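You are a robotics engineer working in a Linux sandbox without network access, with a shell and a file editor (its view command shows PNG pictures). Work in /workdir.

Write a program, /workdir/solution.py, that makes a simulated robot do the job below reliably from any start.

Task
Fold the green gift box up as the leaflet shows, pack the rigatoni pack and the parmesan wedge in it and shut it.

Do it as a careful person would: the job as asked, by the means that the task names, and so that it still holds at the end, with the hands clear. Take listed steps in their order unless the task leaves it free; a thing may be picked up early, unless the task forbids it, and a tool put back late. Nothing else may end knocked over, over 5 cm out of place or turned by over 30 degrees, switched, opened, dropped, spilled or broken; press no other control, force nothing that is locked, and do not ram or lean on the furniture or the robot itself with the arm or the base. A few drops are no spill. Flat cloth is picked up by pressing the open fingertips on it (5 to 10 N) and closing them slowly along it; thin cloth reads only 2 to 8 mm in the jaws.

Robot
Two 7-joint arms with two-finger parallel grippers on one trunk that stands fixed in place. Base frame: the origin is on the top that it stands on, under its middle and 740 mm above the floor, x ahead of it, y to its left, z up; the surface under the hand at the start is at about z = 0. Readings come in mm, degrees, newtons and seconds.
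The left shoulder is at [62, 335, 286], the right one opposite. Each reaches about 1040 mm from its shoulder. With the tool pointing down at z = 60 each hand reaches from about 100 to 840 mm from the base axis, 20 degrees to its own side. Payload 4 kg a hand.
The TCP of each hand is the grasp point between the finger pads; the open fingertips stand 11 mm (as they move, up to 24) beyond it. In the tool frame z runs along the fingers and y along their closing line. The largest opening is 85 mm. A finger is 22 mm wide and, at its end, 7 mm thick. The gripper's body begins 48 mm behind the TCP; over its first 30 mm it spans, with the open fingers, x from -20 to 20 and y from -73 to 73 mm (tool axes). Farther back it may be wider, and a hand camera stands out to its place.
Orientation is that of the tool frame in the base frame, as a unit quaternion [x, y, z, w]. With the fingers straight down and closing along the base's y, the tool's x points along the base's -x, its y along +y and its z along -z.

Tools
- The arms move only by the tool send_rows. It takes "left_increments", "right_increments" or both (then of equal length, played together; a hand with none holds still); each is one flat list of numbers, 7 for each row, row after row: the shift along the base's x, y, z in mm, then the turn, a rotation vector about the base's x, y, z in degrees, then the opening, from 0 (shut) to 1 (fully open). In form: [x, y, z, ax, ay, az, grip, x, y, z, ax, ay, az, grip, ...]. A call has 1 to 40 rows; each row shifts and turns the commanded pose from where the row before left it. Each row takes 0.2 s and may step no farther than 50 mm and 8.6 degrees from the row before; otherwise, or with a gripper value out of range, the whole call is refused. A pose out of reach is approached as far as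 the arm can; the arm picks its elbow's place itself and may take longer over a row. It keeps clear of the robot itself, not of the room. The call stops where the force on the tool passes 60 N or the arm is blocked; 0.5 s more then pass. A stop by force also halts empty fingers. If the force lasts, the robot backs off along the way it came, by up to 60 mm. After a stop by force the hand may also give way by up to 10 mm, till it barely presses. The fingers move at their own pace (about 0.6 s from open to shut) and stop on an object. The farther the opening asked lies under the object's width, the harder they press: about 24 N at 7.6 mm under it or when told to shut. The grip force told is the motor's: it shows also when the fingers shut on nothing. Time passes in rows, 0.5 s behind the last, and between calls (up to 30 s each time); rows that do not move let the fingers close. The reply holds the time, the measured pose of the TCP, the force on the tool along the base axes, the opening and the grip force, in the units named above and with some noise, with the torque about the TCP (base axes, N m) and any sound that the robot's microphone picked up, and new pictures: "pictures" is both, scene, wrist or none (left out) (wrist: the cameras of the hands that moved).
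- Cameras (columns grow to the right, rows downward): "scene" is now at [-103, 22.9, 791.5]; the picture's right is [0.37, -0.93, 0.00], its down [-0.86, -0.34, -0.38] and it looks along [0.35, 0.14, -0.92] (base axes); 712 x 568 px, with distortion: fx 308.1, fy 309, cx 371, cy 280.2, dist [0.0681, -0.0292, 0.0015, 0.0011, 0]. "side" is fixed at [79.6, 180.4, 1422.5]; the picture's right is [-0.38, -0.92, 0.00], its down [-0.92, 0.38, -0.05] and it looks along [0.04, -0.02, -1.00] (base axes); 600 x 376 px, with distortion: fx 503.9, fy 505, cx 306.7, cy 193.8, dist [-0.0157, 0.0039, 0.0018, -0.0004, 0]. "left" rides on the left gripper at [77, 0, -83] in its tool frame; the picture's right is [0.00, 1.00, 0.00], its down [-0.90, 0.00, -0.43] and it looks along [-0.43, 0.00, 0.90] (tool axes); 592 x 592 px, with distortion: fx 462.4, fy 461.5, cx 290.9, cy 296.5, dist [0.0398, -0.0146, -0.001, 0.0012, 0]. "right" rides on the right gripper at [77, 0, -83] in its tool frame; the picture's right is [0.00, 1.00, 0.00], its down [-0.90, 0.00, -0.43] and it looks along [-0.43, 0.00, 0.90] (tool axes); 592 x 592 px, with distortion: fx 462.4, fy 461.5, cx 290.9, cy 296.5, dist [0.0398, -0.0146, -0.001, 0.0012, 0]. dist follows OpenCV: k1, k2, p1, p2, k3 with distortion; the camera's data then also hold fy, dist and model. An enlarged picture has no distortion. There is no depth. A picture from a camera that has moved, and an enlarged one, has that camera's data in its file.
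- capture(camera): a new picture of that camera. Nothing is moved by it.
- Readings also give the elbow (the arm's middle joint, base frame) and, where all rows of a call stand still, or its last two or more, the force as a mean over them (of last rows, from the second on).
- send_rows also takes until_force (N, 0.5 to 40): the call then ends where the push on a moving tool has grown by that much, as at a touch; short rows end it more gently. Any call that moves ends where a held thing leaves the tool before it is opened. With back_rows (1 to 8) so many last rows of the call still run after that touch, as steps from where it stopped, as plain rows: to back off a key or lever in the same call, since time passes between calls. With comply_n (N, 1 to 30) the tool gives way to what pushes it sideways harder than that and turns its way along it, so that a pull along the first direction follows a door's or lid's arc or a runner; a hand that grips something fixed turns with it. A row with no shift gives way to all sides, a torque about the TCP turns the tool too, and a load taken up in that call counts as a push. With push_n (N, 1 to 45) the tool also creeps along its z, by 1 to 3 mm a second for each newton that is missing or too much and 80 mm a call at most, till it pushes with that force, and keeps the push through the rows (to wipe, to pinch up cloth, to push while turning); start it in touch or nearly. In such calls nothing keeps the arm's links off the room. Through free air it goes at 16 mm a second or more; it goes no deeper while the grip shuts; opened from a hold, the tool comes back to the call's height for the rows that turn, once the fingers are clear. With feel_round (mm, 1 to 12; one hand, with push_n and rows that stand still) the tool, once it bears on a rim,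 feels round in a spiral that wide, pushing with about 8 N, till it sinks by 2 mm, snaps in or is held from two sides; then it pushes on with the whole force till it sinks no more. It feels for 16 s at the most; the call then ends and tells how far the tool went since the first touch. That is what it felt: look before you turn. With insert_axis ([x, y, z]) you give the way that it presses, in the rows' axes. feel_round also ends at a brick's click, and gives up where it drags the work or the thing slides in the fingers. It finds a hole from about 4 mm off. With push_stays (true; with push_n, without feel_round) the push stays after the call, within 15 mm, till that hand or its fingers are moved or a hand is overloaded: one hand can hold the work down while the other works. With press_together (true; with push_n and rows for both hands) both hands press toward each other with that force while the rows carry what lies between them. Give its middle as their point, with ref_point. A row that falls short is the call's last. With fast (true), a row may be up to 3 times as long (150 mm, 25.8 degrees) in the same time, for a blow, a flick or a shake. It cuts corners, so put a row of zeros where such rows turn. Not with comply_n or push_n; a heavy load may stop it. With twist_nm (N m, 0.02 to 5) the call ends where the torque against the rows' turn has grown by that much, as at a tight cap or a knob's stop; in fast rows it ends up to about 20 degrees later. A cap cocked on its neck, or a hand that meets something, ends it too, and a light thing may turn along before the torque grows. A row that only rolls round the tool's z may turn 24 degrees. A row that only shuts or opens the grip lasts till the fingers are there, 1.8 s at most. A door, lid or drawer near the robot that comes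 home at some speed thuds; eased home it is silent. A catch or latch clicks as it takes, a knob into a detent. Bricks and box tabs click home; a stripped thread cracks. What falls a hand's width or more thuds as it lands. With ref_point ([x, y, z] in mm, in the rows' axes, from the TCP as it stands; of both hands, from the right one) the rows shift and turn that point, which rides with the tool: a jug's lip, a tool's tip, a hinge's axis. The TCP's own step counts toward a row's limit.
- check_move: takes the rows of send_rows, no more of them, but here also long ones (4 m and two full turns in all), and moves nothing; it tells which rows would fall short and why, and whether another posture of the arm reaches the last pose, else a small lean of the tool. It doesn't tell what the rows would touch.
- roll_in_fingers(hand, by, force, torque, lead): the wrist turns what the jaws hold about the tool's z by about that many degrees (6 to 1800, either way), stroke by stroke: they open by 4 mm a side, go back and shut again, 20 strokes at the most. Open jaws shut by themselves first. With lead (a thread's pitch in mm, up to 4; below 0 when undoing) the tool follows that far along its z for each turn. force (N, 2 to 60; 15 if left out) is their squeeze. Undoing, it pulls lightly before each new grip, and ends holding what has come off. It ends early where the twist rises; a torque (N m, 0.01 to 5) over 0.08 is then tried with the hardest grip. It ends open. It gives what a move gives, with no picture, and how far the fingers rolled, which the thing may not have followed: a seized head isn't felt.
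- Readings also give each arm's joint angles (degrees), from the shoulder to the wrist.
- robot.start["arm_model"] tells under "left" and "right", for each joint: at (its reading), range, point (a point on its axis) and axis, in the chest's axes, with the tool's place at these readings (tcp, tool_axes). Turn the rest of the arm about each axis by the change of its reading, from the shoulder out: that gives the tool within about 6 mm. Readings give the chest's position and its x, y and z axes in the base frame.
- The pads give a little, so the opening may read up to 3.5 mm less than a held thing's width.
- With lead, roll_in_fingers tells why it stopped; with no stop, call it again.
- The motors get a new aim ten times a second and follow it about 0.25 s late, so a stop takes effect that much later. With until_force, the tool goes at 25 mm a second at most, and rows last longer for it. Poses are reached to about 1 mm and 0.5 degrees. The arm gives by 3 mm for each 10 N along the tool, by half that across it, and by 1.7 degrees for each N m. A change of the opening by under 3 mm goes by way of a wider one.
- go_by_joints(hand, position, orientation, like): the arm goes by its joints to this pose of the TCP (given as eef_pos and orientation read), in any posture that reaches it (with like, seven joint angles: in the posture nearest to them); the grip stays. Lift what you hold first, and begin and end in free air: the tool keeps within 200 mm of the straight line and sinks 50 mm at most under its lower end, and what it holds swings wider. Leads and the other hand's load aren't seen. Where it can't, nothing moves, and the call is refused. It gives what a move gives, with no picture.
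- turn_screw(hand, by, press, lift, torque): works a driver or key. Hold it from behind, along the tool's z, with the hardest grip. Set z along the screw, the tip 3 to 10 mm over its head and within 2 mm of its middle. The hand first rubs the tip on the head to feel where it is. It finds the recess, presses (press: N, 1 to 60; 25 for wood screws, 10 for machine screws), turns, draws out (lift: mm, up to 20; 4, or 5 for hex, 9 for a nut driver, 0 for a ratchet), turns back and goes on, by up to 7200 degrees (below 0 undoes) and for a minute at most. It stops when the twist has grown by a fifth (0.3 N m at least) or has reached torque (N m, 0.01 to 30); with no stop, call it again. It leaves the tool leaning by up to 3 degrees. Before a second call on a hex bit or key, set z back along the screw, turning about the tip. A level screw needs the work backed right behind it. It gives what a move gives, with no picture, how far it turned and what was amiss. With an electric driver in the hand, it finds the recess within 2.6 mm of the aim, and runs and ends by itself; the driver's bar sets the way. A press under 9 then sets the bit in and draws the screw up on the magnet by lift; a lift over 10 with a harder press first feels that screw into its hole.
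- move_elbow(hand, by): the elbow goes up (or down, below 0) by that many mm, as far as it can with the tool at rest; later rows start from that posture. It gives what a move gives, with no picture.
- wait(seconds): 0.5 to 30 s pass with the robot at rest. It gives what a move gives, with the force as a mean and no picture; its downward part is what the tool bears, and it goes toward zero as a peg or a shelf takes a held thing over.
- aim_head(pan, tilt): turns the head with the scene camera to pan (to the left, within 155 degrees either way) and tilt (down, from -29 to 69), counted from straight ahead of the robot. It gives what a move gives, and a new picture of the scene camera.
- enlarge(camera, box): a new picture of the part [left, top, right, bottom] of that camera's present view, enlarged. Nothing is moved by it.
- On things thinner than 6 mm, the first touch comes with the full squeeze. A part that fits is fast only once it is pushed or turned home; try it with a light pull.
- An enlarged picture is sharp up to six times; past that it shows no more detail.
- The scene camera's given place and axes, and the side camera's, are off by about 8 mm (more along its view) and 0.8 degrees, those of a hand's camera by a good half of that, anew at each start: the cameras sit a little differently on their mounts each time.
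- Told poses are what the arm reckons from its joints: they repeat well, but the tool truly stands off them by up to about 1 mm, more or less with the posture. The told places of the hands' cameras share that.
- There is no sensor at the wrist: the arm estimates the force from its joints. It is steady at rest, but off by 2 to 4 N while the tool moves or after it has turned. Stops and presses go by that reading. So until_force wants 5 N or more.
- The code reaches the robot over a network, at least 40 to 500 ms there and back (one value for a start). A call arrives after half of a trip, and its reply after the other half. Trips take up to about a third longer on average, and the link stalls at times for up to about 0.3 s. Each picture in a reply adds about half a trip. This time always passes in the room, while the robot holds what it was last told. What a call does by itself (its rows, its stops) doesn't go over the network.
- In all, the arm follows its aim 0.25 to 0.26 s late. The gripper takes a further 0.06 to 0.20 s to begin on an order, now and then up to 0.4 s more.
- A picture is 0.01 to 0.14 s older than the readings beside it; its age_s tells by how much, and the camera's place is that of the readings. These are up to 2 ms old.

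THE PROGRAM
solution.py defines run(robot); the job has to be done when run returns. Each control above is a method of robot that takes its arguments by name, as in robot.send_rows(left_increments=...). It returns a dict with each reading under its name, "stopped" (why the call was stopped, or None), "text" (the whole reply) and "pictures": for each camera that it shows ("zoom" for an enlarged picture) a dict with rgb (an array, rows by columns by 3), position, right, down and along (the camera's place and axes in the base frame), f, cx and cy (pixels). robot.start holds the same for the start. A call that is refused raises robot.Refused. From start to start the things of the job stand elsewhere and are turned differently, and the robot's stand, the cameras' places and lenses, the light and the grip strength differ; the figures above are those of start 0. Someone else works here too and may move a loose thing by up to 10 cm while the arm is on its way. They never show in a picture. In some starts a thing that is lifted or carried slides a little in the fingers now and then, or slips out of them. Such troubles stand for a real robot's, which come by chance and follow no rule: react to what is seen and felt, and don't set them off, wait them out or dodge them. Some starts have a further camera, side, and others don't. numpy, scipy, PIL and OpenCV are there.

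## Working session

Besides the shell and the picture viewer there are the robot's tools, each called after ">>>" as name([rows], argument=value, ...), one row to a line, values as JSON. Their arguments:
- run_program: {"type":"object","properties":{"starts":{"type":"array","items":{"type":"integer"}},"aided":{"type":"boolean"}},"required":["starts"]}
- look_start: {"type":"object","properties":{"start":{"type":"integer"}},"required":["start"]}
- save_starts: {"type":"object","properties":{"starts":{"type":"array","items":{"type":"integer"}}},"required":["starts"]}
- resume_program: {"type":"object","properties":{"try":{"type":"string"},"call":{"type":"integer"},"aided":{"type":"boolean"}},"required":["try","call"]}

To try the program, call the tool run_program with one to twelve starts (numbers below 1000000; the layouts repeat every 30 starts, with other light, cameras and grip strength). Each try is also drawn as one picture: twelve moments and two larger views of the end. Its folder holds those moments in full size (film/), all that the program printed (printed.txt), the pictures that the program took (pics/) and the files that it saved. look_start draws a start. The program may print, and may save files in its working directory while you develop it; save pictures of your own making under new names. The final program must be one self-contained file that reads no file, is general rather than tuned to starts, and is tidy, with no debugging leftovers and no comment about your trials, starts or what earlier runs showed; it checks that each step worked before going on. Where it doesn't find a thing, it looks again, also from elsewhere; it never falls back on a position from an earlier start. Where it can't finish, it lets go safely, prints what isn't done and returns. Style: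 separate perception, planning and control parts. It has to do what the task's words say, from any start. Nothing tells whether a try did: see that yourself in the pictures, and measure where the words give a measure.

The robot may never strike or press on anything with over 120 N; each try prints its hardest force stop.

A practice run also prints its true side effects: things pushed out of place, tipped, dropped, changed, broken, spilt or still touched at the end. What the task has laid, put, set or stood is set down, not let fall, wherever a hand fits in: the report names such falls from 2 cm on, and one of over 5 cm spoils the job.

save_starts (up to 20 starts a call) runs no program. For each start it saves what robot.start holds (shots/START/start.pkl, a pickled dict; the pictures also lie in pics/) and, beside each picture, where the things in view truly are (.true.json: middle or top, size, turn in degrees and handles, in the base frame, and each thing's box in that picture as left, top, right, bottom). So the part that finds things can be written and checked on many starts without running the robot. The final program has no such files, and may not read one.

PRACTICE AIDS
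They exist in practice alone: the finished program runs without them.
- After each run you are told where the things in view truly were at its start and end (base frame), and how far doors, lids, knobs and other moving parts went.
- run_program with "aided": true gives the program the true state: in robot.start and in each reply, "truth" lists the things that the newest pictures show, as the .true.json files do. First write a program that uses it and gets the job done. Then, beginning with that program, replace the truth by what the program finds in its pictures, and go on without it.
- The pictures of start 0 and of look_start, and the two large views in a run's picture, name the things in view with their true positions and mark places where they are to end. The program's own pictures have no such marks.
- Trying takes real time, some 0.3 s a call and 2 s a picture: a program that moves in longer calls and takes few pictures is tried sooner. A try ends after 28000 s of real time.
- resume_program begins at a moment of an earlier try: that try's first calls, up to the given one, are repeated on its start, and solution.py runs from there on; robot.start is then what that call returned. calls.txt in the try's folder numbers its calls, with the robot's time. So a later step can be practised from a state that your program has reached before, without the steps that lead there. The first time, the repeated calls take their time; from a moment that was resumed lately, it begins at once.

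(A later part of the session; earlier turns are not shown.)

```bash
cd /workdir && cat src/job.py dev/truth.py dev/mk.sh dev/lib.py
```

```text
# ---------------------------------------------------------------------------------------------
# The job: stages, each of which looks, acts and checks
# ---------------------------------------------------------------------------------------------
# A stage's `states` are the folds that it may leave behind when it breaks off.
Stage = namedtuple("Stage", "name method arguments states", defaults=((), ({},)))
ATTEMPTS = 4


def states(creases, *rows):
    return [dict(zip(creases, row)) for row in rows]


class Job:
    def __init__(self, robot):
        self.hands, self.eyes = Hands(robot), Eyes(robot)
        self.troubles = Trouble, robot.Refused
        self.box = self.view = self.foot = None
        self.worker = LEFT

    def stages(self):
        """The stages in the leaflet's order."""
        yield Stage("find the blank", self.survey)
        for side, food in zip((LEFT, RIGHT), FOODS):
            yield Stage(f"put the {food.name} aside", self.park, (side, food))
        yield Stage("slide the blank to the middle", self.place_blank)
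        yield Stage("fold the back wall", self.back_wall, (), states(
            ("back", "lid", "tuck"), (0, 0, 5), (0, 0, 57), (15, 8, 40), (35, 5, 15), (60, -5, 5), (84, -20, 5)))
        yield Stage("fold the front wall", self.front_wall, (), states(("front",), (5,), (40,), (85,)))
        for side in (-self.worker, self.worker):
            yield Stage(f"fold the {HAND[side]} ears", self.ears, (side,))
        yield Stage("stand the walls upright", self.walls_upright, (self.worker,))
        for side in (self.worker, -self.worker):
            yield Stage(f"roll the {HAND[side]} wall", self.side_wall, (side,), states(
                [f"{HAND[side]} {panel}" for panel in ("outer", "strip", "inner")],
                (0, 0, 0), (0, 6, 22), (25, 12, 25), (45, 15, 35), (50, 30, 65), (90, 80, 100)))
        for side, food in zip((LEFT, RIGHT), FOODS):
            yield Stage(f"pack the {food.name}", self.pack, (side, food))
        for side in (RIGHT, LEFT):
            yield Stage(f"fold the {HAND[side]} wing", self.wing, (side,), states(("lid",), (-16,)))
        yield Stage("crease the tuck flap", self.tuck, (), states(("lid",), (-20,)))
        yield Stage("shut the lid", self.shut, (), states(("lid",), (-20,), (10,), (40,), (70,)))

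    def attempt(self, stage):
        """Runs a stage, again after letting go and looking if it breaks off. Tells whether it was done."""
        for again in range(ATTEMPTS):
            try:
                if again:
                    self.recover(stage)
                stage.method(*stage.arguments)
                return True
            except self.troubles as trouble:
                print(f"{stage.name}: {trouble}")
                show(self.hands, f'TROUBLE {trouble}', q=True)  # dev
        return False

    def recover(self, stage):
        let_go(self.hands)
        stand_aside(self.hands)
        if self.box:
            self.box, self.view = self.eyes.box([self.box.folded(folds) for folds in stage.states], list(stage.states[0]))

    def leave(self):
        with suppress(*self.troubles):
            let_go(self.hands)

    def look(self, expected=None, creases=()):
        self.box, self.view = self.eyes.box([self.box.folded(expected or {})], creases)

    def step_back_and_look(self, expected=None, creases=()):
        stand_by(self.hands, {LEFT: None, RIGHT: None})
        self.look(expected, creases)

    def look_while_held(self):
        """Makes sure that the holding hand found the box where it was seen before."""
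        before = self.box
        self.look()
        if self.box.distance(before) > 10.0 or abs(self.box.yaw - before.yaw) > 5.0:
            raise Trouble("the box has moved")

    def raised(self, panel):
        """How far a panel is folded, by its cut edge in the last picture; 0 where that does not stand up."""
        box, share = scan_rims(self.view, self.box, {panel: np.arange(24.0, 131.0, 2.0)})
        log('  RIM', panel, box.folds[panel], round(share, 2))  # dev
        if share < 0.25:
            return 0.0
        self.box = box
        return box.folds[panel]

    def survey(self):
        stand_aside(self.hands)
        view = self.eyes.view("scene")
        self.box, self.view = self.eyes.box([search_box(view, Box(200.0, 0.0, 0.0), np.arange(-180.0, 180.0, 4.0))])
        self.foot = self.eyes.leaflet_foot(self.box)

    def find(self, side, food):
        """Looks for food on the table with the head, then with the hands' cameras from several places."""
        stand_aside(self.hands)
        cameras = HAND[side], "scene", HAND[-side]
        spot = self.eyes.food(food, cameras)
        for x, y, facing in ((260.0, 300.0, -60.0), (360.0, 180.0, 0.0), (300.0, 220.0, -120.0)):
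            if spot:
                break
            self.hands.move({side: hand_pose(x, side * y, 250.0, facing=side * facing, gap=FULL_GAP) for side in HAND})
            spot = self.eyes.food(food, cameras)
            stand_aside(self.hands)
        if not spot:
            raise Trouble(f"the {food.name} is not to be seen")
        return spot

    def fetch(self, side, food, spot, goals, most_lean):
        """Closes in on the food, looking again on the way, and carries it to one of the goals. Returns the last pose."""
        backs, facing = [130.0, 45.0], None
        for _ in range(7):
            path = plan_carry(side, food, spot, goals, most_lean, self.foot, facing)
            if path is None:
                break
            if abs(path[0][5] - self.hands.aim[side][5]) > 20.0:
                backs = [130.0, 45.0]
            if not backs:
                carry_food(self.hands, side, food, path)
                return path[-1]
            come_over(self.hands, side, withdrawn(with_gap(path[0], FULL_GAP), backs.pop(0)))
            seen, facing = self.eyes.food(food, [HAND[side]], near=spot), path[0][5]
            if not seen:
                break
            if seen.distance(spot) > 25.0:
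                backs = [130.0, 45.0]
            spot = seen
        raise Trouble(f"the {food.name} could not be closed in on")

    def packable(self, side, food, spot):
        goals = [beside_box(side, Frame(self.station_x(85.0), 0.0, 0.0))]
        return plan_carry(side, food, spot, goals, 20.0, self.foot) is not None

    def park(self, side, food):
        """Leaves the food clear of the folding, where it can be picked up for packing. Returns where it lies."""
        for _ in range(4):
            spot = self.find(side, food)
            if not in_the_way(food, spot) and self.packable(side, food, spot):
                return spot
            pose = self.fetch(side, food, spot, parking_spots(side, self.foot), 40.0)
            set_down(self.hands, side, pose, FULL_GAP)
        raise Trouble(f"the {food.name} is still in the way")

    def station_x(self, room):
        """Where the box stands for a step that needs so much room between its middle and the leaflet."""
        return min(300.0, self.foot - room)

    def place_blank(self):
        """Slides the blank to the middle, with room for a hand between its tuck flap and the leaflet."""
        for _ in range(9):
            stand_aside(self.hands)
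            self.look()
            shift = blank_shift(self.box, self.foot)
            if -8.0 < shift[0] < 16.0 and abs(shift[1]) < 22.0:
                break
            shift *= min(1.0, 100.0 / np.linalg.norm(shift))
            drag_blank(self.hands, self.box, shift)
            self.box = self.box.moved_to(self.box.x + shift[0], self.box.y + shift[1], self.box.yaw)
        else:
            raise Trouble("the blank does not follow the fingers")
        views = []
        for poses in calibration_poses(self.box):
            self.hands.move(poses)
            views += [self.eyes.view(name) for name in HAND.values()]
        stand_aside(self.hands)
        self.box = self.eyes.calibrate(self.box, views)
        self.foot = self.eyes.leaflet_foot(self.box)
        self.worker = LEFT if self.box.yaw > 0.0 else RIGHT

    def back_wall(self):
        hands, side = self.hands, self.worker
        if sum(self.box.folds[panel] for panel in ("back", "lid", "tuck")) < 40.0:
            self.box = self.box.folded({"back": 0.0, "lid": 0.0})
            hold_lid_down(hands, self.box, -side)
            self.look_while_held()
            stand_up_tuck(hands, self.box, side)
        else:
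            stand_by(hands, {side: -90.0, -side: 90.0})
        take_by_tuck(hands, self.box, side)
        self.box = self.box.moved_to(min(self.foot, 430.0) - 255.0, side * 85.0, 0.0)
        hands.move({side: shifted(lid_pose(self.box, side, self.box.folds["back"], self.box.folds["lid"]), z=1.8)}, step=10, turn=2)
        self.look({"tuck": 90.0 - self.box.folds["back"] - self.box.folds["lid"]})
        fold_back(hands, self.box, side)
        self.box = self.box.moved_to(self.station_x(85.0), side * 55.0, 0.0)
        carry_by_lid(hands, self.box, side)
        self.step_back_and_look({"back": 85.0, "lid": -19.0, "tuck": 6.0} | both("back ear", -13.0), ("back", "lid", "tuck"))
        if self.box.folds["back"] < 74.0:
            raise Trouble("the back wall does not stand")

    def front_wall(self):
        hands, side = self.hands, self.worker
        hold_floor_from_behind(hands, self.box, -side)
        fold_front(hands, self.box, side)
        hands.move({-side: withdrawn(hands.aim[-side], 100.0)})
        self.step_back_and_look({"front": 88.0} | both("front ear", -14.0), ("back", "lid"))
        if self.raised("front") < 74.0:
            raise Trouble("the front wall does not stand")

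    def bring(self, x, y):
        """Slides the box by its front wall to this place, square to the robot."""
        for _ in range(3):
            if abs(self.box.x - x) < 8.0 and abs(self.box.y - y) < 12.0 and abs(self.box.yaw) < 3.5:
                return
            goal = self.box.moved_to(x, y, 0.0)
            shift_by_front(self.hands, self.box, goal, LEFT if y > self.box.y else RIGHT)
            self.box = goal
            self.step_back_and_look(creases=("lid",))
            self.raised("front")
        raise Trouble("the box does not follow the fingers")

    def hold_for_ears(self, side):
        self.bring(self.station_x(100.0), -side * 55.0)
        stand_by(self.hands, {side: -180.0, -side: -180.0})
        hold_down(self.hands, -side, self.box.pose(0.0, -side * HALF_WIDTH, 0.0, facing=side * 180.0, gap=FULL_GAP), 9.0)
        self.look_while_held()

    def ears(self, side):
        ears = {-1: f"{HAND[side]} front ear", 1: f"{HAND[side]} back ear"}
        todo = [wall for wall, ear in ears.items() if self.raised(ear) < 76.0]
        self.hold_for_ears(side)
        for wall in todo:
            fold_ear(self.hands, self.box, side, wall)
        self.hands.move({-side: at_height(self.hands.aim[-side], 100.0)})
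        self.step_back_and_look({ear: 87.0 for ear in ears.values()}, ("back", "lid"))
        self.raised("front")
        if min(self.raised(ear) for ear in ears.values()) < 72.0:
            raise Trouble("an ear does not stay across the box")

    def walls_upright(self, side):
        self.hold_for_ears(side)
        for wall in (-1, 1):
            stand_wall_upright(self.hands, self.box, side, wall)
        self.hands.move({-side: at_height(self.hands.aim[-side], 100.0)})
        self.step_back_and_look({"back": 85.0, "front": 88.0}, ("back", "lid"))
        if min(self.raised("front"), self.box.folds["back"]) < 79.0:
            raise Trouble("the walls still lean out")

    def side_wall(self, side):
        hands, name = self.hands, HAND[side]
        self.bring(self.station_x(75.0), -side * 60.0)
        stand_by(hands, {side: -90.0, -side: 90.0})
        hold_down(hands, -side, self.box.pose(-2.0, -side * 42.0, 0.0, lean_v=-side * 10.0, facing=-side * 90.0, gap=10.0), 9.0)
        self.look_while_held()
        roll_side(hands, self.box, side)
        draw_back_upright(hands, self.box, -side)
        clicks = press_tabs(hands, self.box, side)
        hands.move({-side: [tuck_end_hook(self.box, -side, 10.0, -14.0), tuck_end_hook(self.box, -side, 10.0, 35.0)]}, step=15)
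        if not clicks:
            raise Trouble("the tabs did not click home")
        self.step_back_and_look({f"{name} outer": 90.0, f"{name} strip": 80.0, f"{name} inner": 100.0, "back": 89.0}, ("lid",))

    def pack(self, side, food):
        if food_in_box(self.view, food, self.box):
            return
        self.bring(self.station_x(85.0), 0.0)
        spot = self.find(side, food)
        if not self.packable(side, food, spot):
            spot = self.park(side, food)
        self.fetch(side, food, spot, [beside_box(side, self.box)], 20.0)
        self.look()
        lower_into_box(self.hands, side, food, self.box)
        self.step_back_and_look(creases=("lid",))
        if not food_in_box(self.view, food, self.box):
            raise Trouble(f"the {food.name} is not to be seen in the box")

    def wing(self, side):
        hands, wing = self.hands, f"{HAND[side]} wing"
        self.bring(self.station_x(85.0), 0.0)
        stand_by(hands, {-side: 90.0, side: -180.0})
        pinch_tuck(hands, self.box, -side, 90.0)
        self.look({"lid": -8.0})
        self.box = lid_held_at(self.box, hands.measured(-side))
        fold_wing(hands, self.box, side)
        let_go_of_tuck(hands, -side)
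        self.step_back_and_look({wing: 95.0, "lid": -15.0}, ("lid",))
        if self.raised(wing) < 84.0:
            raise Trouble("the wing does not stay across the lid")

    def hold_for_lid(self, side):
        self.bring(self.station_x(85.0), 0.0)
        stand_by(self.hands, {side: -90.0, -side: 90.0})
        hold_wall_top(self.hands, self.box, -side)
        self.look_while_held()

    def tuck(self):
        hands, side = self.hands, RIGHT
        self.hold_for_lid(side)
        pinch_tuck(hands, self.box, side, -90.0)
        crease_tuck(hands, self.box, side)
        hands.move({-side: withdrawn(hands.aim[-side], 100.0)})
        self.step_back_and_look({"lid": -20.0, "tuck": 54.0})
        self.box, share = scan_rims(self.view, self.box, {"lid": np.arange(-36.0, 1.0, 2.0), "tuck": np.arange(0.0, 91.0, 3.0)})
        log('  RIM lid', self.box.folds['lid'], 'tuck', self.box.folds['tuck'], round(share, 2))  # dev
        if self.box.folds["tuck"] < 35.0:
            raise Trouble("the tuck flap does not stay bent")

    def shut(self):
        hands, side = self.hands, RIGHT
        self.hold_for_lid(side)
        close_lid(hands, self.box, side)
        hands.move({-side: withdrawn(hands.aim[-side], 100.0)})
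        self.step_back_and_look({"lid": 90.0, "tuck": 90.0})


def run(robot):
    job = Job(robot)
    for stage in job.stages():
        if not job.attempt(stage):
            print(f"Not done: {stage.name}, and what comes after it.")
            break
    else:
        print("The box is folded, packed and shut.")
    job.leave()


# ---- dev only
np.set_printoptions(precision=1, suppress=True, linewidth=200)
TN = {"front wall": "front", "back wall": "back", "lid": "lid", "tuck flap": "tuck"}
for _n in ("left", "right"):
    TN.update({f"{_n} front ear": f"{_n} front ear", f"{_n} back ear": f"{_n} back ear", f"{_n} lid wing": f"{_n} wing",
               f"{_n} outer wall": f"{_n} outer", f"{_n} wall top": f"{_n} strip", f"{_n} inner wall": f"{_n} inner"})
SHORT = {"front": "F", "back": "B", "lid": "L", "tuck": "T"}
for _n in ("left", "right"):
    SHORT.update({f"{_n} front ear": _n[0] + "Ef", f"{_n} back ear": _n[0] + "Eb", f"{_n} wing": _n[0] + "W",
                  f"{_n} outer": _n[0] + "O", f"{_n} strip": _n[0] + "S", f"{_n} inner": _n[0] + "I"})
PIV = {"front": (-HALF_DEPTH, 0), "back": (HALF_DEPTH, 0), "lid": (LID_HINGE, 0), "tuck": (TUCK_HINGE, 0)}
for _s, _n in HAND.items():
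    PIV.update({f"{_n} outer": (0, _s * HALF_WIDTH), f"{_n} strip": (0, _s * (HALF_WIDTH + WALL)), f"{_n} inner": (0, _s * INNER_HINGE)})
KNOWN = {}
SHOWN = {}


def log(*a):
    with open('log.txt', 'a') as f: print(*a, file=f)


def true_things(reply):
    return {t["name"]: t for t in reply.get("truth", [])}


def true_box(reply):
    T = true_things(reply)
    folds = {TN[k[15:]]: t["now"] for k, t in T.items() if k[15:] in TN}
    KNOWN.update(folds)
    b = T["green gift box"]
    box = Box(b["centre"][0], b["centre"][1], wrapped(b["yaw"] + 90), dict(KNOWN))
    P = [((0, 0), b["centre"][:2])]
    for k, t in T.items():
        n = TN.get(k[15:])
        if n in PIV and (CREASES[n][0] == 'floor' or (CREASES[n][0] in folds and CREASES[CREASES[n][0]][0] == 'floor')): P.append((box.spot(n, *PIV[n])[:2], t["pivot"][:2]))
    a, w = np.array([p[0] for p in P], float), np.array([p[1] for p in P], float)
    if len(P) >= 3 and np.ptp(a, axis=0).max() > 100:
        a0, w0 = a - a.mean(0), w - w.mean(0)
        yaw = np.degrees(np.arctan2((a0[:, 0] * w0[:, 1] - a0[:, 1] * w0[:, 0]).sum(), (a0 * w0).sum()))
        c = w.mean(0) - np.array([[cosd(yaw), -sind(yaw)], [sind(yaw), cosd(yaw)]]) @ a.mean(0)
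        box = box.moved_to(*c, yaw)
    box.tilt = b["tilt"]
    return box


def show(h, tag="", sides=(LEFT, RIGHT), q=False):
    o = f"{tag} t={h.reply['time']:.0f}"
    for s in sides:
        o += f" |{HAND[s][0]} e={(h.measured(s) - h.aim[s])[:3]} F={h.force(s).round().astype(int)} w={h.read(s, 'grip_width')}"
        if q: o += f" q={h.read(s, 'joint angles').round().astype(int)}"
    if "green gift box" in true_things(h.reply):
        b = true_box(h.reply)
        o += f" | {b.x:.1f},{b.y:.1f},{b.yaw:.1f},t{b.tilt} " + " ".join(f"{SHORT[k]}{v:.0f}" for k, v in b.folds.items() if abs(v - SHOWN.get(k, 0)) >= 1.5)
        SHOWN.update({k: v for k, v in b.folds.items() if abs(v - SHOWN.get(k, 0)) >= 1.5})
    log(o)



import pickle, traceback
LOOKS = []


class Spy:
    """Passes calls on, counts them and keeps the last reply."""
    def __init__(s, robot): s.robot, s.start, s.Refused, s.n, s.last = robot, robot.start, robot.Refused, 0, robot.start
    def __getattr__(s, name):
        def call(**k):
            s.n += 1; s.last = getattr(s.robot, name)(**k)
            ex = [l[:150] for l in s.last["text"].split("\n") if l and not l.startswith(("time", "left_", "right_", "chest", "head pan", "left joints allow", "right joints allow", "stops so far"))] if name in ('send_rows', 'go_by_joints') else []
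            if ex: log('   !', s.n, name, *ex)
            return s.last
        return call


def save_look(kind, pictures, **k):
    for c, p in pictures: p['jpg'] = cv2.imencode('.png', p['rgb'])[1]
    pickle.dump(dict(kind=kind, pictures=[(c, {a: b for a, b in p.items() if a != 'rgb'}) for c, p in pictures], **k), open(f'look{len(LOOKS):02d}.pkl', 'wb')); LOOKS.append(kind)


RealEyes, RealJob = Eyes, Job


class DevEyes(Eyes):
    cheat = False
    def close_up(s, *boxes):
        view = RealEyes.close_up(s, *boxes); s.shot = s.robot.last; return view
    def box(s, guesses, creases=()):
        try: b, view = RealEyes.box(s, guesses, creases)
        except Trouble: b = view = None
        r = s.shot; guess = guesses[0]
        if 'truth' in r and 'green gift box' in true_things(r):
            t = true_box(r)
            if b: log('  LOOK', len(LOOKS), 'call', s.robot.n, 'true %.1f %.1f %.1f' % (t.x, t.y, t.yaw), 'err %.1f %.1f %.1f share %.2f' % (b.x - t.x, b.y - t.y, b.yaw - t.yaw, fit_box([view], b, s.reaches[-1:])[1]), *(f'{SHORT[c]} {b.folds[c]:.0f}/{t.folds[c]:.0f}' for c in creases))
        else:
            t = b or guess
            if b: log('  LOOK', len(LOOKS), 'call', s.robot.n, 'seen %.1f %.1f %.1f' % (t.x, t.y, t.yaw), *(f'{SHORT[c]} {b.folds[c]:.0f}' for c in creases))
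        save_look('box', [('scene', dict(r['pictures']['zoom']))], guess=(guess.x, guess.y, guess.yaw, guess.folds), true=(t.x, t.y, t.yaw, t.folds), errors=dict(s.errors), creases=creases, truth=r.get('truth'))
        if b is None: raise Trouble('the box is not to be seen')
        return (Box(t.x, t.y, t.yaw, t.folds) if s.cheat else b), view
    def calibrate(s, box, views):
        b = RealEyes.calibrate(s, box, views)
        if 'truth' not in s.robot.last: return b
        t = true_box(s.robot.last); log('  CALIB err %.1f %.1f %.1f' % (b.x - t.x, b.y - t.y, b.yaw - t.yaw), *s.errors.values())
        return t if s.cheat else b
    def leaflet_foot(s, box):
        f = RealEyes.leaflet_foot(s, box); t = true_things(s.robot.last).get('leaflet')
        if t: log('  FOOT %.0f true %.0f y %.0f yaw %.0f' % (f, t['centre'][0] - 96.5, t['centre'][1], wrapped(t['yaw'] + 90)))
        return f
    def food(s, food, cameras, near=None):
        f = RealEyes.food(s, food, cameras, near); t = true_things(s.robot.last).get(food.name)
        log('  FOOD', food.name, cameras, f and np.array([f.x, f.y, f.yaw]), t and f and (Frame(*t['centre'][:2], t['yaw']).local([f.x, f.y]), round(wrapped(2 * (f.yaw - t['yaw'])) / 2)))
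        return f


def dev_run(robot, cheat=False, first=0, last=99, setup=None, attempts=2):
    global Eyes, ATTEMPTS
    robot = Spy(robot); DevEyes.cheat = cheat; Eyes = DevEyes; ATTEMPTS = attempts
    job = Job(robot)
    if setup: setup(job)
    for i, stage in enumerate(job.stages()):
        if not first <= i <= last: continue
        log('==', i, stage.name, 'call', robot.n)
        pickle.dump(dict(box=job.box and (job.box.x, job.box.y, job.box.yaw, job.box.folds), foot=job.foot, worker=job.worker, errors=dict(job.eyes.errors), call=robot.n), open(f'state{i:02d}.pkl', 'wb'))
        try: done = job.attempt(stage)
        except Exception as e: log(traceback.format_exc()); print(repr(e)[:200]); done = False
        if not done: print('FAILED', i, stage.name, 'call', robot.n); log('FAILED'); break
    else: print('done', robot.n); log('DONE')
    job.leave()


def resumed(robot, run, stage):
    """A job with the knowledge that `run` had at the start of `stage`."""
    global Eyes
    Eyes = DevEyes; robot = Spy(robot); job = Job(robot); d = STATES[run, stage]
    job.box = d['box'] and Box(*d['box']); job.foot, job.worker = d['foot'], d['worker']
    job.eyes.errors.update({k: np.array(v) for k, v in d['errors'].items()})
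    if stage > 3: job.eyes.reaches = (12.0, 6.0, 3.0, 2.5)
    return job
#!/bin/bash
# usage: dev/mk.sh [run:stage ...] <<E (run code) E
cd /workdir; python3 - "$@" > /tmp/states.py <<'P'
import sys,pickle
S={}
for a in sys.argv[1:]:
    r,i=a.split(':'); d=pickle.load(open(f'runs/{r}/state{int(i):02d}.pkl','rb'))
    d['errors']={k:[float(x) for x in v] for k,v in d['errors'].items()}; d['foot']=d['foot'] and float(d['foot'])
    if d['box']: d['box']=(*map(float,d['box'][:3]),{k:float(v) for k,v in d['box'][3].items()})
    S[r,int(i)]=d
print('STATES =',S)
P
cat src/head.py src/control.py src/model.py src/sight.py src/plan.py src/steps.py src/job.py dev/truth.py /tmp/states.py - > solution.py; python3 -c "import ast;ast.parse(open('solution.py').read())"
import numpy as np, cv2, pickle, sys, glob, os
G={}; exec(compile(''.join(open(f'/workdir/src/{n}.py').read() for n in ('head','control','model','sight','plan') if os.path.exists(f'/workdir/src/{n}.py')),'all','exec'),G)
globals().update({k:v for k,v in G.items() if not k.startswith('__')})
np.set_printoptions(precision=2,suppress=True,linewidth=200)
def overlay(view,rgb,box,reach=3,sc=1):
    im=cv2.resize(np.ascontiguousarray(rgb[...,::-1]),None,fx=sc,fy=sc,interpolation=cv2.INTER_CUBIC); im=(255*(im/255.)**0.7).astype(np.uint8)
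    for f in view.faces(box).values(): cv2.polylines(im,[np.round(((view.project(f)+.5)*sc-.5)*8).astype(np.int32)],True,(255,0,255),1,cv2.LINE_AA,3)
    o=Outline(view,box,reach); m=o.misses(box.frames())
    for p,e in zip(o.seen,m): cv2.circle(im,tuple(np.round(((p+.5)*sc-.5)*8).astype(int)),12,(0,255,255) if abs(e)<1.2 else (0,0,255),-1,cv2.LINE_AA,3)
    return im
def load_look(run,i):
    d=pickle.load(open(f'/workdir/runs/{run}/look{i:02d}.pkl','rb')); c,p=d['pictures'][0]; p['rgb']=cv2.imdecode(p['jpg'],1)
    d['rgb']=p['rgb']; d['view']=View(c,p,d['errors']); d['T']=Box(*d['true']); d['G']=Box(*d['guess']); return d
def tiles(ims,cols,out='/tmp/m.png',w=440):
    ims=[cv2.resize(i,(w,int(w*.9)),interpolation=cv2.INTER_AREA) for i in ims]; ims+=[ims[0]*0]*(-len(ims)%cols)
    cv2.imwrite(out,np.vstack([np.hstack(ims[i:i+cols]) for i in range(0,len(ims),cols)]))
```

```bash
cd /workdir && ls runs/051_start8 runs/047_start4 | head -100; grep -n "== 15" -A 60 runs/051_start8/log.txt | cut -c1-220 | head -90; cat dev/dry.py dev/cloud.py
```

```text
runs/047_start4:
calls.txt
film
film.png
pics
printed.txt
solution.py

runs/051_start8:
calls.txt
film
film.png
log.txt
look00.pkl
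look01.pkl
look02.pkl
look03.pkl
look04.pkl
look05.pkl
look06.pkl
look07.pkl
look08.pkl
look09.pkl
look10.pkl
look11.pkl
look12.pkl
look13.pkl
look14.pkl
look15.pkl
look16.pkl
look17.pkl
look18.pkl
look19.pkl
look20.pkl
look21.pkl
look22.pkl
look23.pkl
look24.pkl
look25.pkl
look26.pkl
look27.pkl
look28.pkl
look29.pkl
look30.pkl
look31.pkl
look32.pkl
look33.pkl
look34.pkl
look35.pkl
look36.pkl
look37.pkl
pics
printed.txt
solution.py
state00.pkl
state01.pkl
state02.pkl
state03.pkl
state04.pkl
state05.pkl
state06.pkl
state07.pkl
state08.pkl
state09.pkl
state10.pkl
state11.pkl
state12.pkl
state13.pkl
state14.pkl
state15.pkl
state16.pkl
174:== 15 crease the tuck flap call 384
175-  LOOK 33 call 392 true 285.4 1.0 0.3 err -0.4 -1.1 -0.3 share 0.92 L -11/-6
176-  RIM front 90.0 0.89
177-wall top t=956 |l e=[ 0.6 -0.1 12.7] F=[-2  3 27] w=78.5 q=[ 17  25 -20 138 -31  10 -95] | 285.0,1.0,0.0,t0 L-13 ['stops so far: 1, the hardest at 60 N']
178-  LOOK 34 call 398 true 285.0 1.0 0.0 err 0.0 -1.3 0.1 share 0.95
179-upright t=964 |r e=[ 2.  -0.1  5. ] F=[ 2 -1 10] w=2.9 q=[ 36  17  -8 108  -2  51  48] | 285.0,1.0,0.0,t0 L-4 T3 ['stops so far: 1, the hardest at 60 N']
180-crease (-22, -25) t=965 |l e=[ 0.8 -0.3 13. ] F=[-2  4 30] w=76.3 |r e=[-0.5 -0.1 -0.1] F=[-2  2 -1] w=3.1 | 285.0,1.0,-0.0,t0 L-26 T50 rS80 ['stops so far: 1, the hardest at 60 N']
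181-crease (-46, -55) t=968 |l e=[ 0.7 -0.3 13. ] F=[-2  4 29] w=76.3 |r e=[1.9 0.4 3.5] F=[2 2 7] w=4.0 | 285.6,1.0,0.3,t0 B84 L-40 T102 ['stops so far: 1, the hardest at 60 N']
182-creased t=976 |r e=[0.2 0.4 0.5] F=[0 2 1] w=64.3 q=[105   4  28 130  53  43 -26] | 285.2,0.9,-0.3,t0 L-14 T51 ['stops so far: 1, the hardest at 60 N']
183-  LOOK 35 call 410 true 285.4 0.6 -0.3 err -0.1 -1.3 -0.1 share 0.81
184-  RIM lid -32.0 tuck 66.0 0.78
185-== 16 shut the lid call 410
186-elbow t=984 |r e=[ 0.1  0.  -0. ] F=[0 0 0] w=64.3 q=[ 93  -8  59 125   8  59  52] | 285.4,0.6,-0.3,t0  ['right hand out of reach, approached as far as the arm can: row 1', 'stops so far: 1, the hardest at 60 N']
187-wall top t=991 |l e=[-0.1 -0.1 12.8] F=[-1  2 27] w=77.5 q=[ 19  25 -17 137 -34  11 -91] | 285.2,0.9,-0.3,t0  ['stops so far: 1, the hardest at 60 N']
188-  LOOK 36 call 416 true 285.2 0.9 -0.3 err -0.1 -1.9 0.0 share 0.86
189-hook (10, 6) t=995 |l e=[-0.3 -0.3 12.8] F=[-2  4 28] w=76.3 |r e=[ 0.4 -0.6  0.3] F=[ 3  0 -2] w=85.2 | 285.0,0.4,-0.6,t0 B87 L14 T44 ['stops so far: 1, the hardest at 60 N']
190-hook (25, 14) t=996 |l e=[-2.  -0.6 12.8] F=[-7  5 27] w=76.8 |r e=[ 3.5 -1.3  3.4] F=[ 7 -2  5] w=85.6 | 284.1,0.0,-1.2,t0 B91 L18 T9 ['stops so far: 1, the hardest at 60 N']
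191-hook (40, 22) t=998 |l e=[-0.9  0.5 12.2] F=[-4  6 26] w=76.8 |r e=[ 1.1 -0.1  3.2] F=[ 3 -2  4] w=85.6 | 283.7,-0.3,-1.6,t0 L34 T-13 ['stops so far: 1, the hardest at 60 N']
192-corner (43, 52, 18, 42, 8) t=999 |r e=[1.1 0.1 3.7] F=[2 0 6] w=60.8 | 283.7,-0.3,-1.5,t0 L38 T-24 ['stops so far: 1, the hardest at 60 N']
193-corner (45, 72, 22, 40) t=1002 |r e=[-0.3 -0.2  1.9] F=[ 0 -1  4] w=53.2 | 283.8,-0.6,-1.5,t0 L40 T-9 ['stops so far: 1, the hardest at 60 N']
194-corner (48, 92, 30, 38) t=1004 |r e=[-2.3 -0.4  2.3] F=[-5  1  8] w=50.9 | 284.0,-1.0,-1.0,t0 L55 rI100 ['stops so far: 1, the hardest at 60 N']
195-corner (52, 110, 40, 36) t=1007 |r e=[-0.4 -0.8 -0.5] F=[-4  1  6] w=46.8 | 285.0,-1.0,-1.0,t0 L71 T-51 ['stops so far: 1, the hardest at 60 N']
196-corner (60, 110, 42, 34) t=1008 |r e=[ 0.3 -0.4 -0.3] F=[-2  0  4] w=46.8 | 285.0,-1.0,-1.0,t0 L78 T-56 ['stops so far: 1, the hardest at 60 N']
197-corner (69, 108, 44, 31) t=1010 |r e=[-0.1 -0.7 -1. ] F=[-4 -1  5] w=47.5 | 285.0,-1.0,-1.0,t0 L85 T-59 ['stops so far: 1, the hardest at 60 N']
198-press 70 t=1012 |r e=[ 2.3 -0.9  0.1] F=[0 0 6] w=50.9 | 285.0,-1.0,-1.0,t0 L76 T-71 ['stops so far: 1, the hardest at 60 N']
199-press 70 t=1013 |r e=[ 0.6 -0.6 -0.1] F=[-1  0  3] w=45.1 | 285.0,-1.0,-1.0,t0 T-89 ['stops so far: 1, the hardest at 60 N']
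200-press 82 t=1015 |r e=[-2.9 -0.7  5.3] F=[-10  -2  17] w=40.4 | 285.0,-1.0,-1.0,t0 L85 T-94 ['stops so far: 1, the hardest at 60 N']
201-press 88 t=1016 |r e=[-2.3 -3.2 -2.3] F=[-5 -4  4] w=26.8 | 293.0,-3.0,3.0,t0 L97 T-90 ['stops so far: 1, the hardest at 60 N']
202-press 90 t=1017 |r e=[-2.  -3.2 -0.7] F=[-6 -2  5] w=27.1 | 293.0,-3.0,3.0,t0 L99 T-93 ['stops so far: 1, the hardest at 60 N']
203-press 90 t=1018 |r e=[-1.8 -3.  -1.1] F=[-5 -3  5] w=26.8 | 293.0,-3.0,3.0,t0 L102 T-95 ['stops so far: 1, the hardest at 60 N']
204-off t=1036 |r e=[-1.1 -1.  -0.5] F=[-4 -2  3] w=26.4 | 293.0,-3.0,3.0,t0 L87 T-81 ['stops so far: 1, the hardest at 60 N']
205-  LOOK 37 call 441 true 293.4 -2.6 3.6 err -0.7 -0.7 -0.4 share 0.53
206-DONE
"""Offline dry run: python3 dev/dry.py  (runs solution.py against a kinematic stand-in)"""
import sys, runpy, numpy as np
sys.path.insert(0, '/workdir/dev')
from kin import fk, ik, AM
from scipy.spatial.transform import Rotation as Rot
def reach(g): return np.sqrt(57.15**2-(g/2-5.3)**2)-33.2
def spheres(g):
    S=[]; r=reach(g); h=g/2
    for sy in (1,-1):
        for x in (-7.7,0,7.7):
            S+= [(x,sy*(h+3.3),r-3.3,3.3)]
        for x in (-4,4):
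            for s in (14,23,32): S+=[(x,sy*(h+7.2),r-s,7.3)]
        a=np.array([h+20,r-47]); b=np.array([47+h*0.1,-62])
        for t in (0,.33,.66,1):
            p=a+(b-a)*t; S+=[(0,sy*p[0],p[1],14)]
        S+=[(0,sy*22,-68,20)]
    S+=[(0,0,-68,20),(0,0,-112,40),(0,0,-140,41),(0,0,-175,45),(0,0,-210,45),(0,0,-245,45),(0,0,-278,45)]
    S+=[(77,0,-92,16),(70,0,-112,16),(50,0,-125,14)]
    S+=[(52,y,-170,18) for y in (-28,0,28)]
    return np.array(S,float)
def body(hand,q,p,R,g):
    S=spheres(g); W=np.c_[S[:,:3]@R.T+p,S[:,3]]
    _,_,P,Ax=fk(hand,q)
    arm=[(*(P[5]+Ax[5]*d),42) for d in (-25,25)]
    for a,b,r in ((P[3],P[5],44),(P[1],P[3],48)):
        arm+=[(*(a+(b-a)*t),r) for t in np.linspace(0,1,10)]
    return np.vstack([W,arm]),len(W)
def boxdist(P,lo,hi):
    d=np.maximum(lo-P,P-hi); return np.linalg.norm(np.maximum(d,0),axis=1)+np.minimum(d.max(1),0)
def post(S):
    r=np.hypot(S[:,0],S[:,1])
    foot=np.hypot(np.maximum(r-50,0),np.maximum(S[:,2]-95,0))
    return (np.minimum.reduce([r-25,foot,boxdist(S[:,:3],np.array([-30,-22,95]),np.array([52,22,135]))])-S[:,3]).min()
def leaflet(S,foot):
    d=S[:,[0,2]]-[foot,0]; w=np.array([np.sin(np.radians(27)),np.cos(np.radians(27))]); t=np.clip(d@w,0,297)
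    return (np.linalg.norm(d-t[:,None]*w,axis=1)-S[:,3]).min()
def carddist(S,box,G,skip):
    import cv2
    out={}
    for n,M in box.frames().items():
        if any(k in n for k in skip): continue
        L=(S[:,:3]-M[:3,3])@M[:3,:3]; poly=G['OUTLINES'][n].astype(np.float32)
        d=np.array([max(0,-cv2.pointPolygonTest(poly,(float(a),float(b)),True)) for a,b in L[:,:2]])
        out[n]=(np.hypot(d,np.maximum(np.abs(L[:,2]-1.5)-1.5,0))-S[:,3]).min()
    return out
class Dry:
    class Refused(Exception): pass
    def __init__(s,G,foot,quiet=False):
        s.G=G; s.foot=foot; s.p={}; s.R={}; s.g={}; s.q={}; s.t=0; s.n=0; s.log=[]; s.card=None
        for side,h in G['HAND'].items():
            pose=G["station"](side,90.); s.p[h]=G['tcp_of'](pose); s.R[h]=G['tool_axes'](pose); s.g[h]=85.
            s.q[h]=ik(h,[26.0, -1.0, 0.0, 124.0, 0.0, 57.0, -116.0],s.p[h],s.R[h],60)[0]
        s.start=s.reply(); s.reset()
    def reset(s): s.m=dict(hands=999,post=999,leaf=999,table=999); s.j={h:[0,0,0,0] for h in s.p}
    def report(s,tag):
        o=(' '.join(f'{k} {v:.0f}' for k,v in s.m.items() if v<25)+' '+' '.join(f'{h[0]}:J4 {j[0]:.0f} J6 {j[1]:.0f} J7 {j[2]:.0f}'+(f' MISS {j[3]:.0f}' if j[3]>1 else '') for h,j in s.j.items() if j[0]>138 or j[1]>105 or j[2]>150 or j[3]>1)); s.reset()
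        if o.strip(): print(f'  [{tag}]',o)
    def reply(s):
        r=dict(time=s.t,stopped=None,text='',pictures={'scene':None})
        for h in s.p:
            r.update({h+'_eef_pos':s.p[h].tolist(),h+'_orientation':Rot.from_matrix(s.R[h]).as_quat().tolist(),h+'_contact_force':[0,0,0],h+'_grip_width':round(s.g[h],1),h+'_joint angles':s.q[h].tolist()})
        return r
    def check(s):
        B={h:body(h,s.q[h],s.p[h],s.R[h],s.g[h]) for h in s.p}
        a,b=B['left'][0],B['right'][0]
        s.m['hands']=min(s.m['hands'],(np.linalg.norm(a[:,None,:3]-b[None,:,:3],axis=2)-a[:,None,3]-b[None,:,3]).min())
        for h,(S,n) in B.items():
            s.m['post']=min(s.m['post'],post(S)); s.m['leaf']=min(s.m['leaf'],leaflet(S,s.foot))
            if s.G['EXPECT'][1] is not None and h in s.moving:
                for k,d in carddist(S[:n],s.G['EXPECT'][0],s.G,s.G['EXPECT'][1]).items():
                    if d<8: k=h[0]+'>'+s.G['SHORT'].get(k,k); s.m[k]=min(s.m.get(k,99),d)
            big=S[S[:,3]>10]; s.m['table']=min(s.m['table'],(big[:,2]-big[:,3]).min()+15)
    def send_rows(s,**k):
        rows={h:np.reshape(k[h+'_increments'],(-1,7)) for h in s.p if h+'_increments' in k}
        s.moving=list(rows)
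        for i in range(len(next(iter(rows.values())))):
            for h,r in rows.items():
                r=r[i]; assert np.linalg.norm(r[:3])<=50 and np.linalg.norm(r[3:6])<=8.6,r
                s.p[h]=s.p[h]+r[:3]; s.R[h]=Rot.from_rotvec(r[3:6],degrees=True).as_matrix()@s.R[h]; s.g[h]=r[6]*85
                s.q[h],e,ea,_=ik(h,s.q[h],s.p[h],s.R[h],12); q=s.q[h]
                s.j[h]=np.maximum(s.j[h],[abs(q[3]),abs(q[5]),abs(q[6]),e+ea*3])
            s.check(); s.t+=.2
        s.t+=.6; return s.reply()
    def wait(s,seconds): s.t+=seconds; return s.reply()
    def move_elbow(s,hand,by):
        for _ in range(60):
            q=s.q[hand]; _,_,P,Ax=fk(hand,q); tp=s.p[hand]
            J=np.vstack([np.cross(Ax,tp-P).T/300,Ax.T]); n=np.linalg.svd(J)[2][-1]
            c=[ik(hand,q+d*n,tp,s.R[hand],5) for d in (-3,0,3)]
            s.q[hand]=max(c,key=lambda r:r[3][3][2]-100*r[1])[0]
        return s.reply()
    def capture(s,**k): return s.reply()
    def aim_head(s,**k): return s.reply()
    def go_by_joints(s,hand,position,orientation,like):
        s.p[hand]=np.array(position); s.R[hand]=Rot.from_quat(orientation).as_matrix(); s.q[hand]=ik(hand,like,s.p[hand],s.R[hand],60)[0]; return s.reply()
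if __name__=='__main__':
    import re
    src=re.sub(r'if .*:  # dry','if True:',open('/workdir/solution.py').read()).replace('raise Trouble(','_ = Trouble(')
    G={}; exec(compile(src,'solution.py','exec'),G); G['ARGS']=[float(a) for a in sys.argv[2:]]
    foot=float(sys.argv[1]) if len(sys.argv)>1 else 424.5
    robot=Dry(G,foot); G['DRY']=robot; G['FOOT']=foot
    G['show']=lambda h,tag='',*a,**k: robot.report(tag); G['snap']=lambda *a,**k:None
    G['true_box']=lambda reply: G['EXPECT'][0]
    G['run'](robot); print('time',round(robot.t))
"""Point-cloud hand model for contact design."""
import numpy as np, cv2
G={}; exec(''.join(open(f'/workdir/src/{n}.py').read() for n in ('head','control','model','plan')),G)
globals().update({k:v for k,v in G.items() if not k.startswith('__')})
def prism(x,y0a,y0b,d0,y1a,y1b,d1,s=2.5):
    P=[]
    n=max(2,int(abs(d1-d0)/s)+1)
    for i,t in enumerate(np.linspace(0,1,n)):
        a,b,d=y0a+(y1a-y0a)*t,y0b+(y1b-y0b)*t,d0+(d1-d0)*t
        ys=np.linspace(a,b,max(2,int((b-a)/s)+1)); xs=np.linspace(-x,x,int(2*x/s)+1)
        P+=[(u,y,d) for u in xs for y in ys if i in (0,n-1) or abs(u)==x or y in (a,b)]
    return P
_C={}
def cloud(gap):
    """points (x,y,depth from tip)"""
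    g=round(gap)
    if g not in _C:
        h=g/2; k=finger_reach(g)-23.7
        P=prism(11,h,h+6.5,0,h,h+6.5,7)+prism(11,h,h+14.5,7,h,h+14.5,37)+prism(13.5,h+3,h+16,37,h+8,h+33,51)+prism(13.5,h+8,h+33,51,35,61+h*.15,88+k)+prism(19.5,h+7,h+18,39,7,18,100+k)
        P+=prism(20,0,45,76+k,0,61,102+k,4)
        P=np.array(P); P=np.vstack([P,P*[1,-1,1]])
        R=[(r*np.cos(a),r*np.sin(a),d+k) for d,r in [(102,38),(110,40),(120,40),(135,40),(150,41),(170,43),(190,45),(215,45),(240,45)] for a in np.linspace(0,6.28,40)]
        R+=[(x,y,d+k) for x in (62,77,92) for y in (-20,0,20) for d in (103,120,135)]+[(70,y,d+k) for y in (-45,0,45) for d in (180,205)]
        _C[g]=np.vstack([P,R])
    return _C[g]
def world(pose):
    C=cloud(pose[6]); return pose[:3]+(C*[1,1,-1])@tool_axes(pose).T, C
def inside(poly,L):
    d=np.full(len(L),1e9); ins=np.zeros(len(L),bool)
    for a,b in zip(poly,np.roll(poly,-1,0)):
        t=np.clip((L-a)@(b-a)/((b-a)@(b-a)),0,1); d=np.minimum(d,np.linalg.norm(L-a-t[:,None]*(b-a),axis=1))
        ins^=((a[1]>L[:,1])!=(b[1]>L[:,1]))&(L[:,0]<(b[0]-a[0])*(L[:,1]-a[1])/(b[1]-a[1]+1e-12)+a[0])
    return np.where(ins,0,d)
def dist(W,box,name):
    M=box.frames()[name]; L=(W-M[:3,3])@M[:3,:3]
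    d=inside(OUTLINES[name],L[:,:2]); n=np.abs(L[:,2]-1.5)-1.5
    return np.where(d>0,np.hypot(d,np.maximum(n,0)),n),L
def report(pose,box,touch=None,lim=8):
    W,C=world(pose); o=''
    for n in OUTLINES:
        d,L=dist(W,box,n)
        if n==touch:
            m=(inside(OUTLINES[n],L[:,:2])==0)&(L[:,2]<16); 
            if m.any():
                i=np.flatnonzero(m)[L[m,2].argmax()]; o=f'pen {L[i,2]:.1f} at uv({L[i,0]:.0f},{L[i,1]:.0f}) depth {C[i,2]:.0f} link {d[C[:,2]>37.5].min():.0f};'+o
        elif d.min()<lim: o+=f' {n} {d.min():.0f}@{C[d.argmin(),2]:.0f}'
    if W[:,2].min()<3: o+=f' table {W[:,2].min():.0f}'
    return o
def wrist(pose,side): return np.linalg.norm(pose[:3]-tool_axes(pose)[:,2]*333-shoulder(side))
```

```bash
cd /workdir && tail -45 runs/047_start4/log.txt 2>/dev/null | cut -c1-220 || tail -45 runs/047_start4/printed.txt | cut -c1-220; tail -45 runs/047_start4/printed.txt | cut -c1-220
```

```text
hook (10, 6) t=760 |l e=[1.1 1.  5.5] F=[-3  4 28] w=74.5 |r e=[-0.   0.8  0.5] F=[ 1  3 -2] w=85.1 | 283.0,-2.8,-2.6,t0 F89 B88 L12 T58 lW100 lO90 lS82 lI98 rEf90 rW95 rO90 rS87 rI92
hook (25, 14) t=761 |l e=[1.1 0.9 5.4] F=[-2  3 28] w=74.5 |r e=[ 0.1  0.5 -0. ] F=[ 2  3 -3] w=85.1 | 282.8,-3.0,-2.9,t0 L26 T51
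hook (40, 22) t=762 |l e=[1.1 0.9 5.5] F=[-2  4 28] w=74.5 |r e=[0.7 0.5 0.1] F=[ 3  2 -1] w=85.1 | 282.8,-3.0,-2.9,t0 B90 L39
corner (43, 52, 18, 42, 8) t=764 |r e=[1.2 0.7 0.3] F=[ 1  3 -2] w=58.9 | 282.9,-3.0,-2.9,t0 
corner (45, 72, 22, 40) t=766 |r e=[0.  0.4 0.5] F=[ 0  3 -2] w=53.2 | 282.9,-3.0,-2.9,t0 L43 T74
corner (48, 92, 30, 38) t=767 |r e=[-0.3  0.6  0.2] F=[-2  3  0] w=47.9 | 283.0,-3.1,-2.6,t0 L46 T93
corner (52, 110, 40, 36) t=768 |r e=[-0.7  0.7  1.1] F=[-4  2  0] w=45.6 | 283.2,-3.1,-2.7,t0 L50 T110
corner (60, 110, 42, 34) t=769 |r e=[0.3 0.6 1.7] F=[-3  0  4] w=46.0 | 283.4,-3.1,-2.9,t0 L56 T112
corner (69, 108, 44, 31) t=771 |r e=[-0.2  0.8  1.2] F=[-4  2  2] w=47.9 | 283.4,-3.3,-2.9,t0 L66 T109
press 70 t=773 |r e=[ 0.8 -0.1  1.5] F=[ 2  2 -3] w=61.2 | 283.4,-3.3,-2.9,t0 T105
press 70 t=775 |r e=[0.4 0.4 0.6] F=[-1  2 -3] w=44.8 | 283.4,-3.5,-2.9,t0 L69
press 82 t=776 |r e=[0.  1.1 0. ] F=[0 3 0] w=30.8 | 283.4,-3.5,-2.9,t0 L81 T98
press 88 t=777 |r e=[0.7 0.9 0.4] F=[ 1  2 -2] w=26.2 | 283.4,-3.5,-2.9,t0 L88 T92
press 90 t=778 |r e=[0.5 0.9 1. ] F=[-1  1  2] w=26.2 | 283.4,-3.5,-2.9,t0 L91 T88
press 90 t=779 |r e=[2.  1.  4.2] F=[ 1 -1  8] w=27.4 | 283.4,-3.5,-2.9,t0 
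off t=786 |r e=[ 0.3  0.3 -0.2] F=[-1  3 -5] w=26.2 | 283.4,-3.6,-2.9,t0 
end t=795 | 283.4,-3.6,-2.9,t0 rEb90
later t=817 | 283.4,-3.6,-2.9,t0 
```

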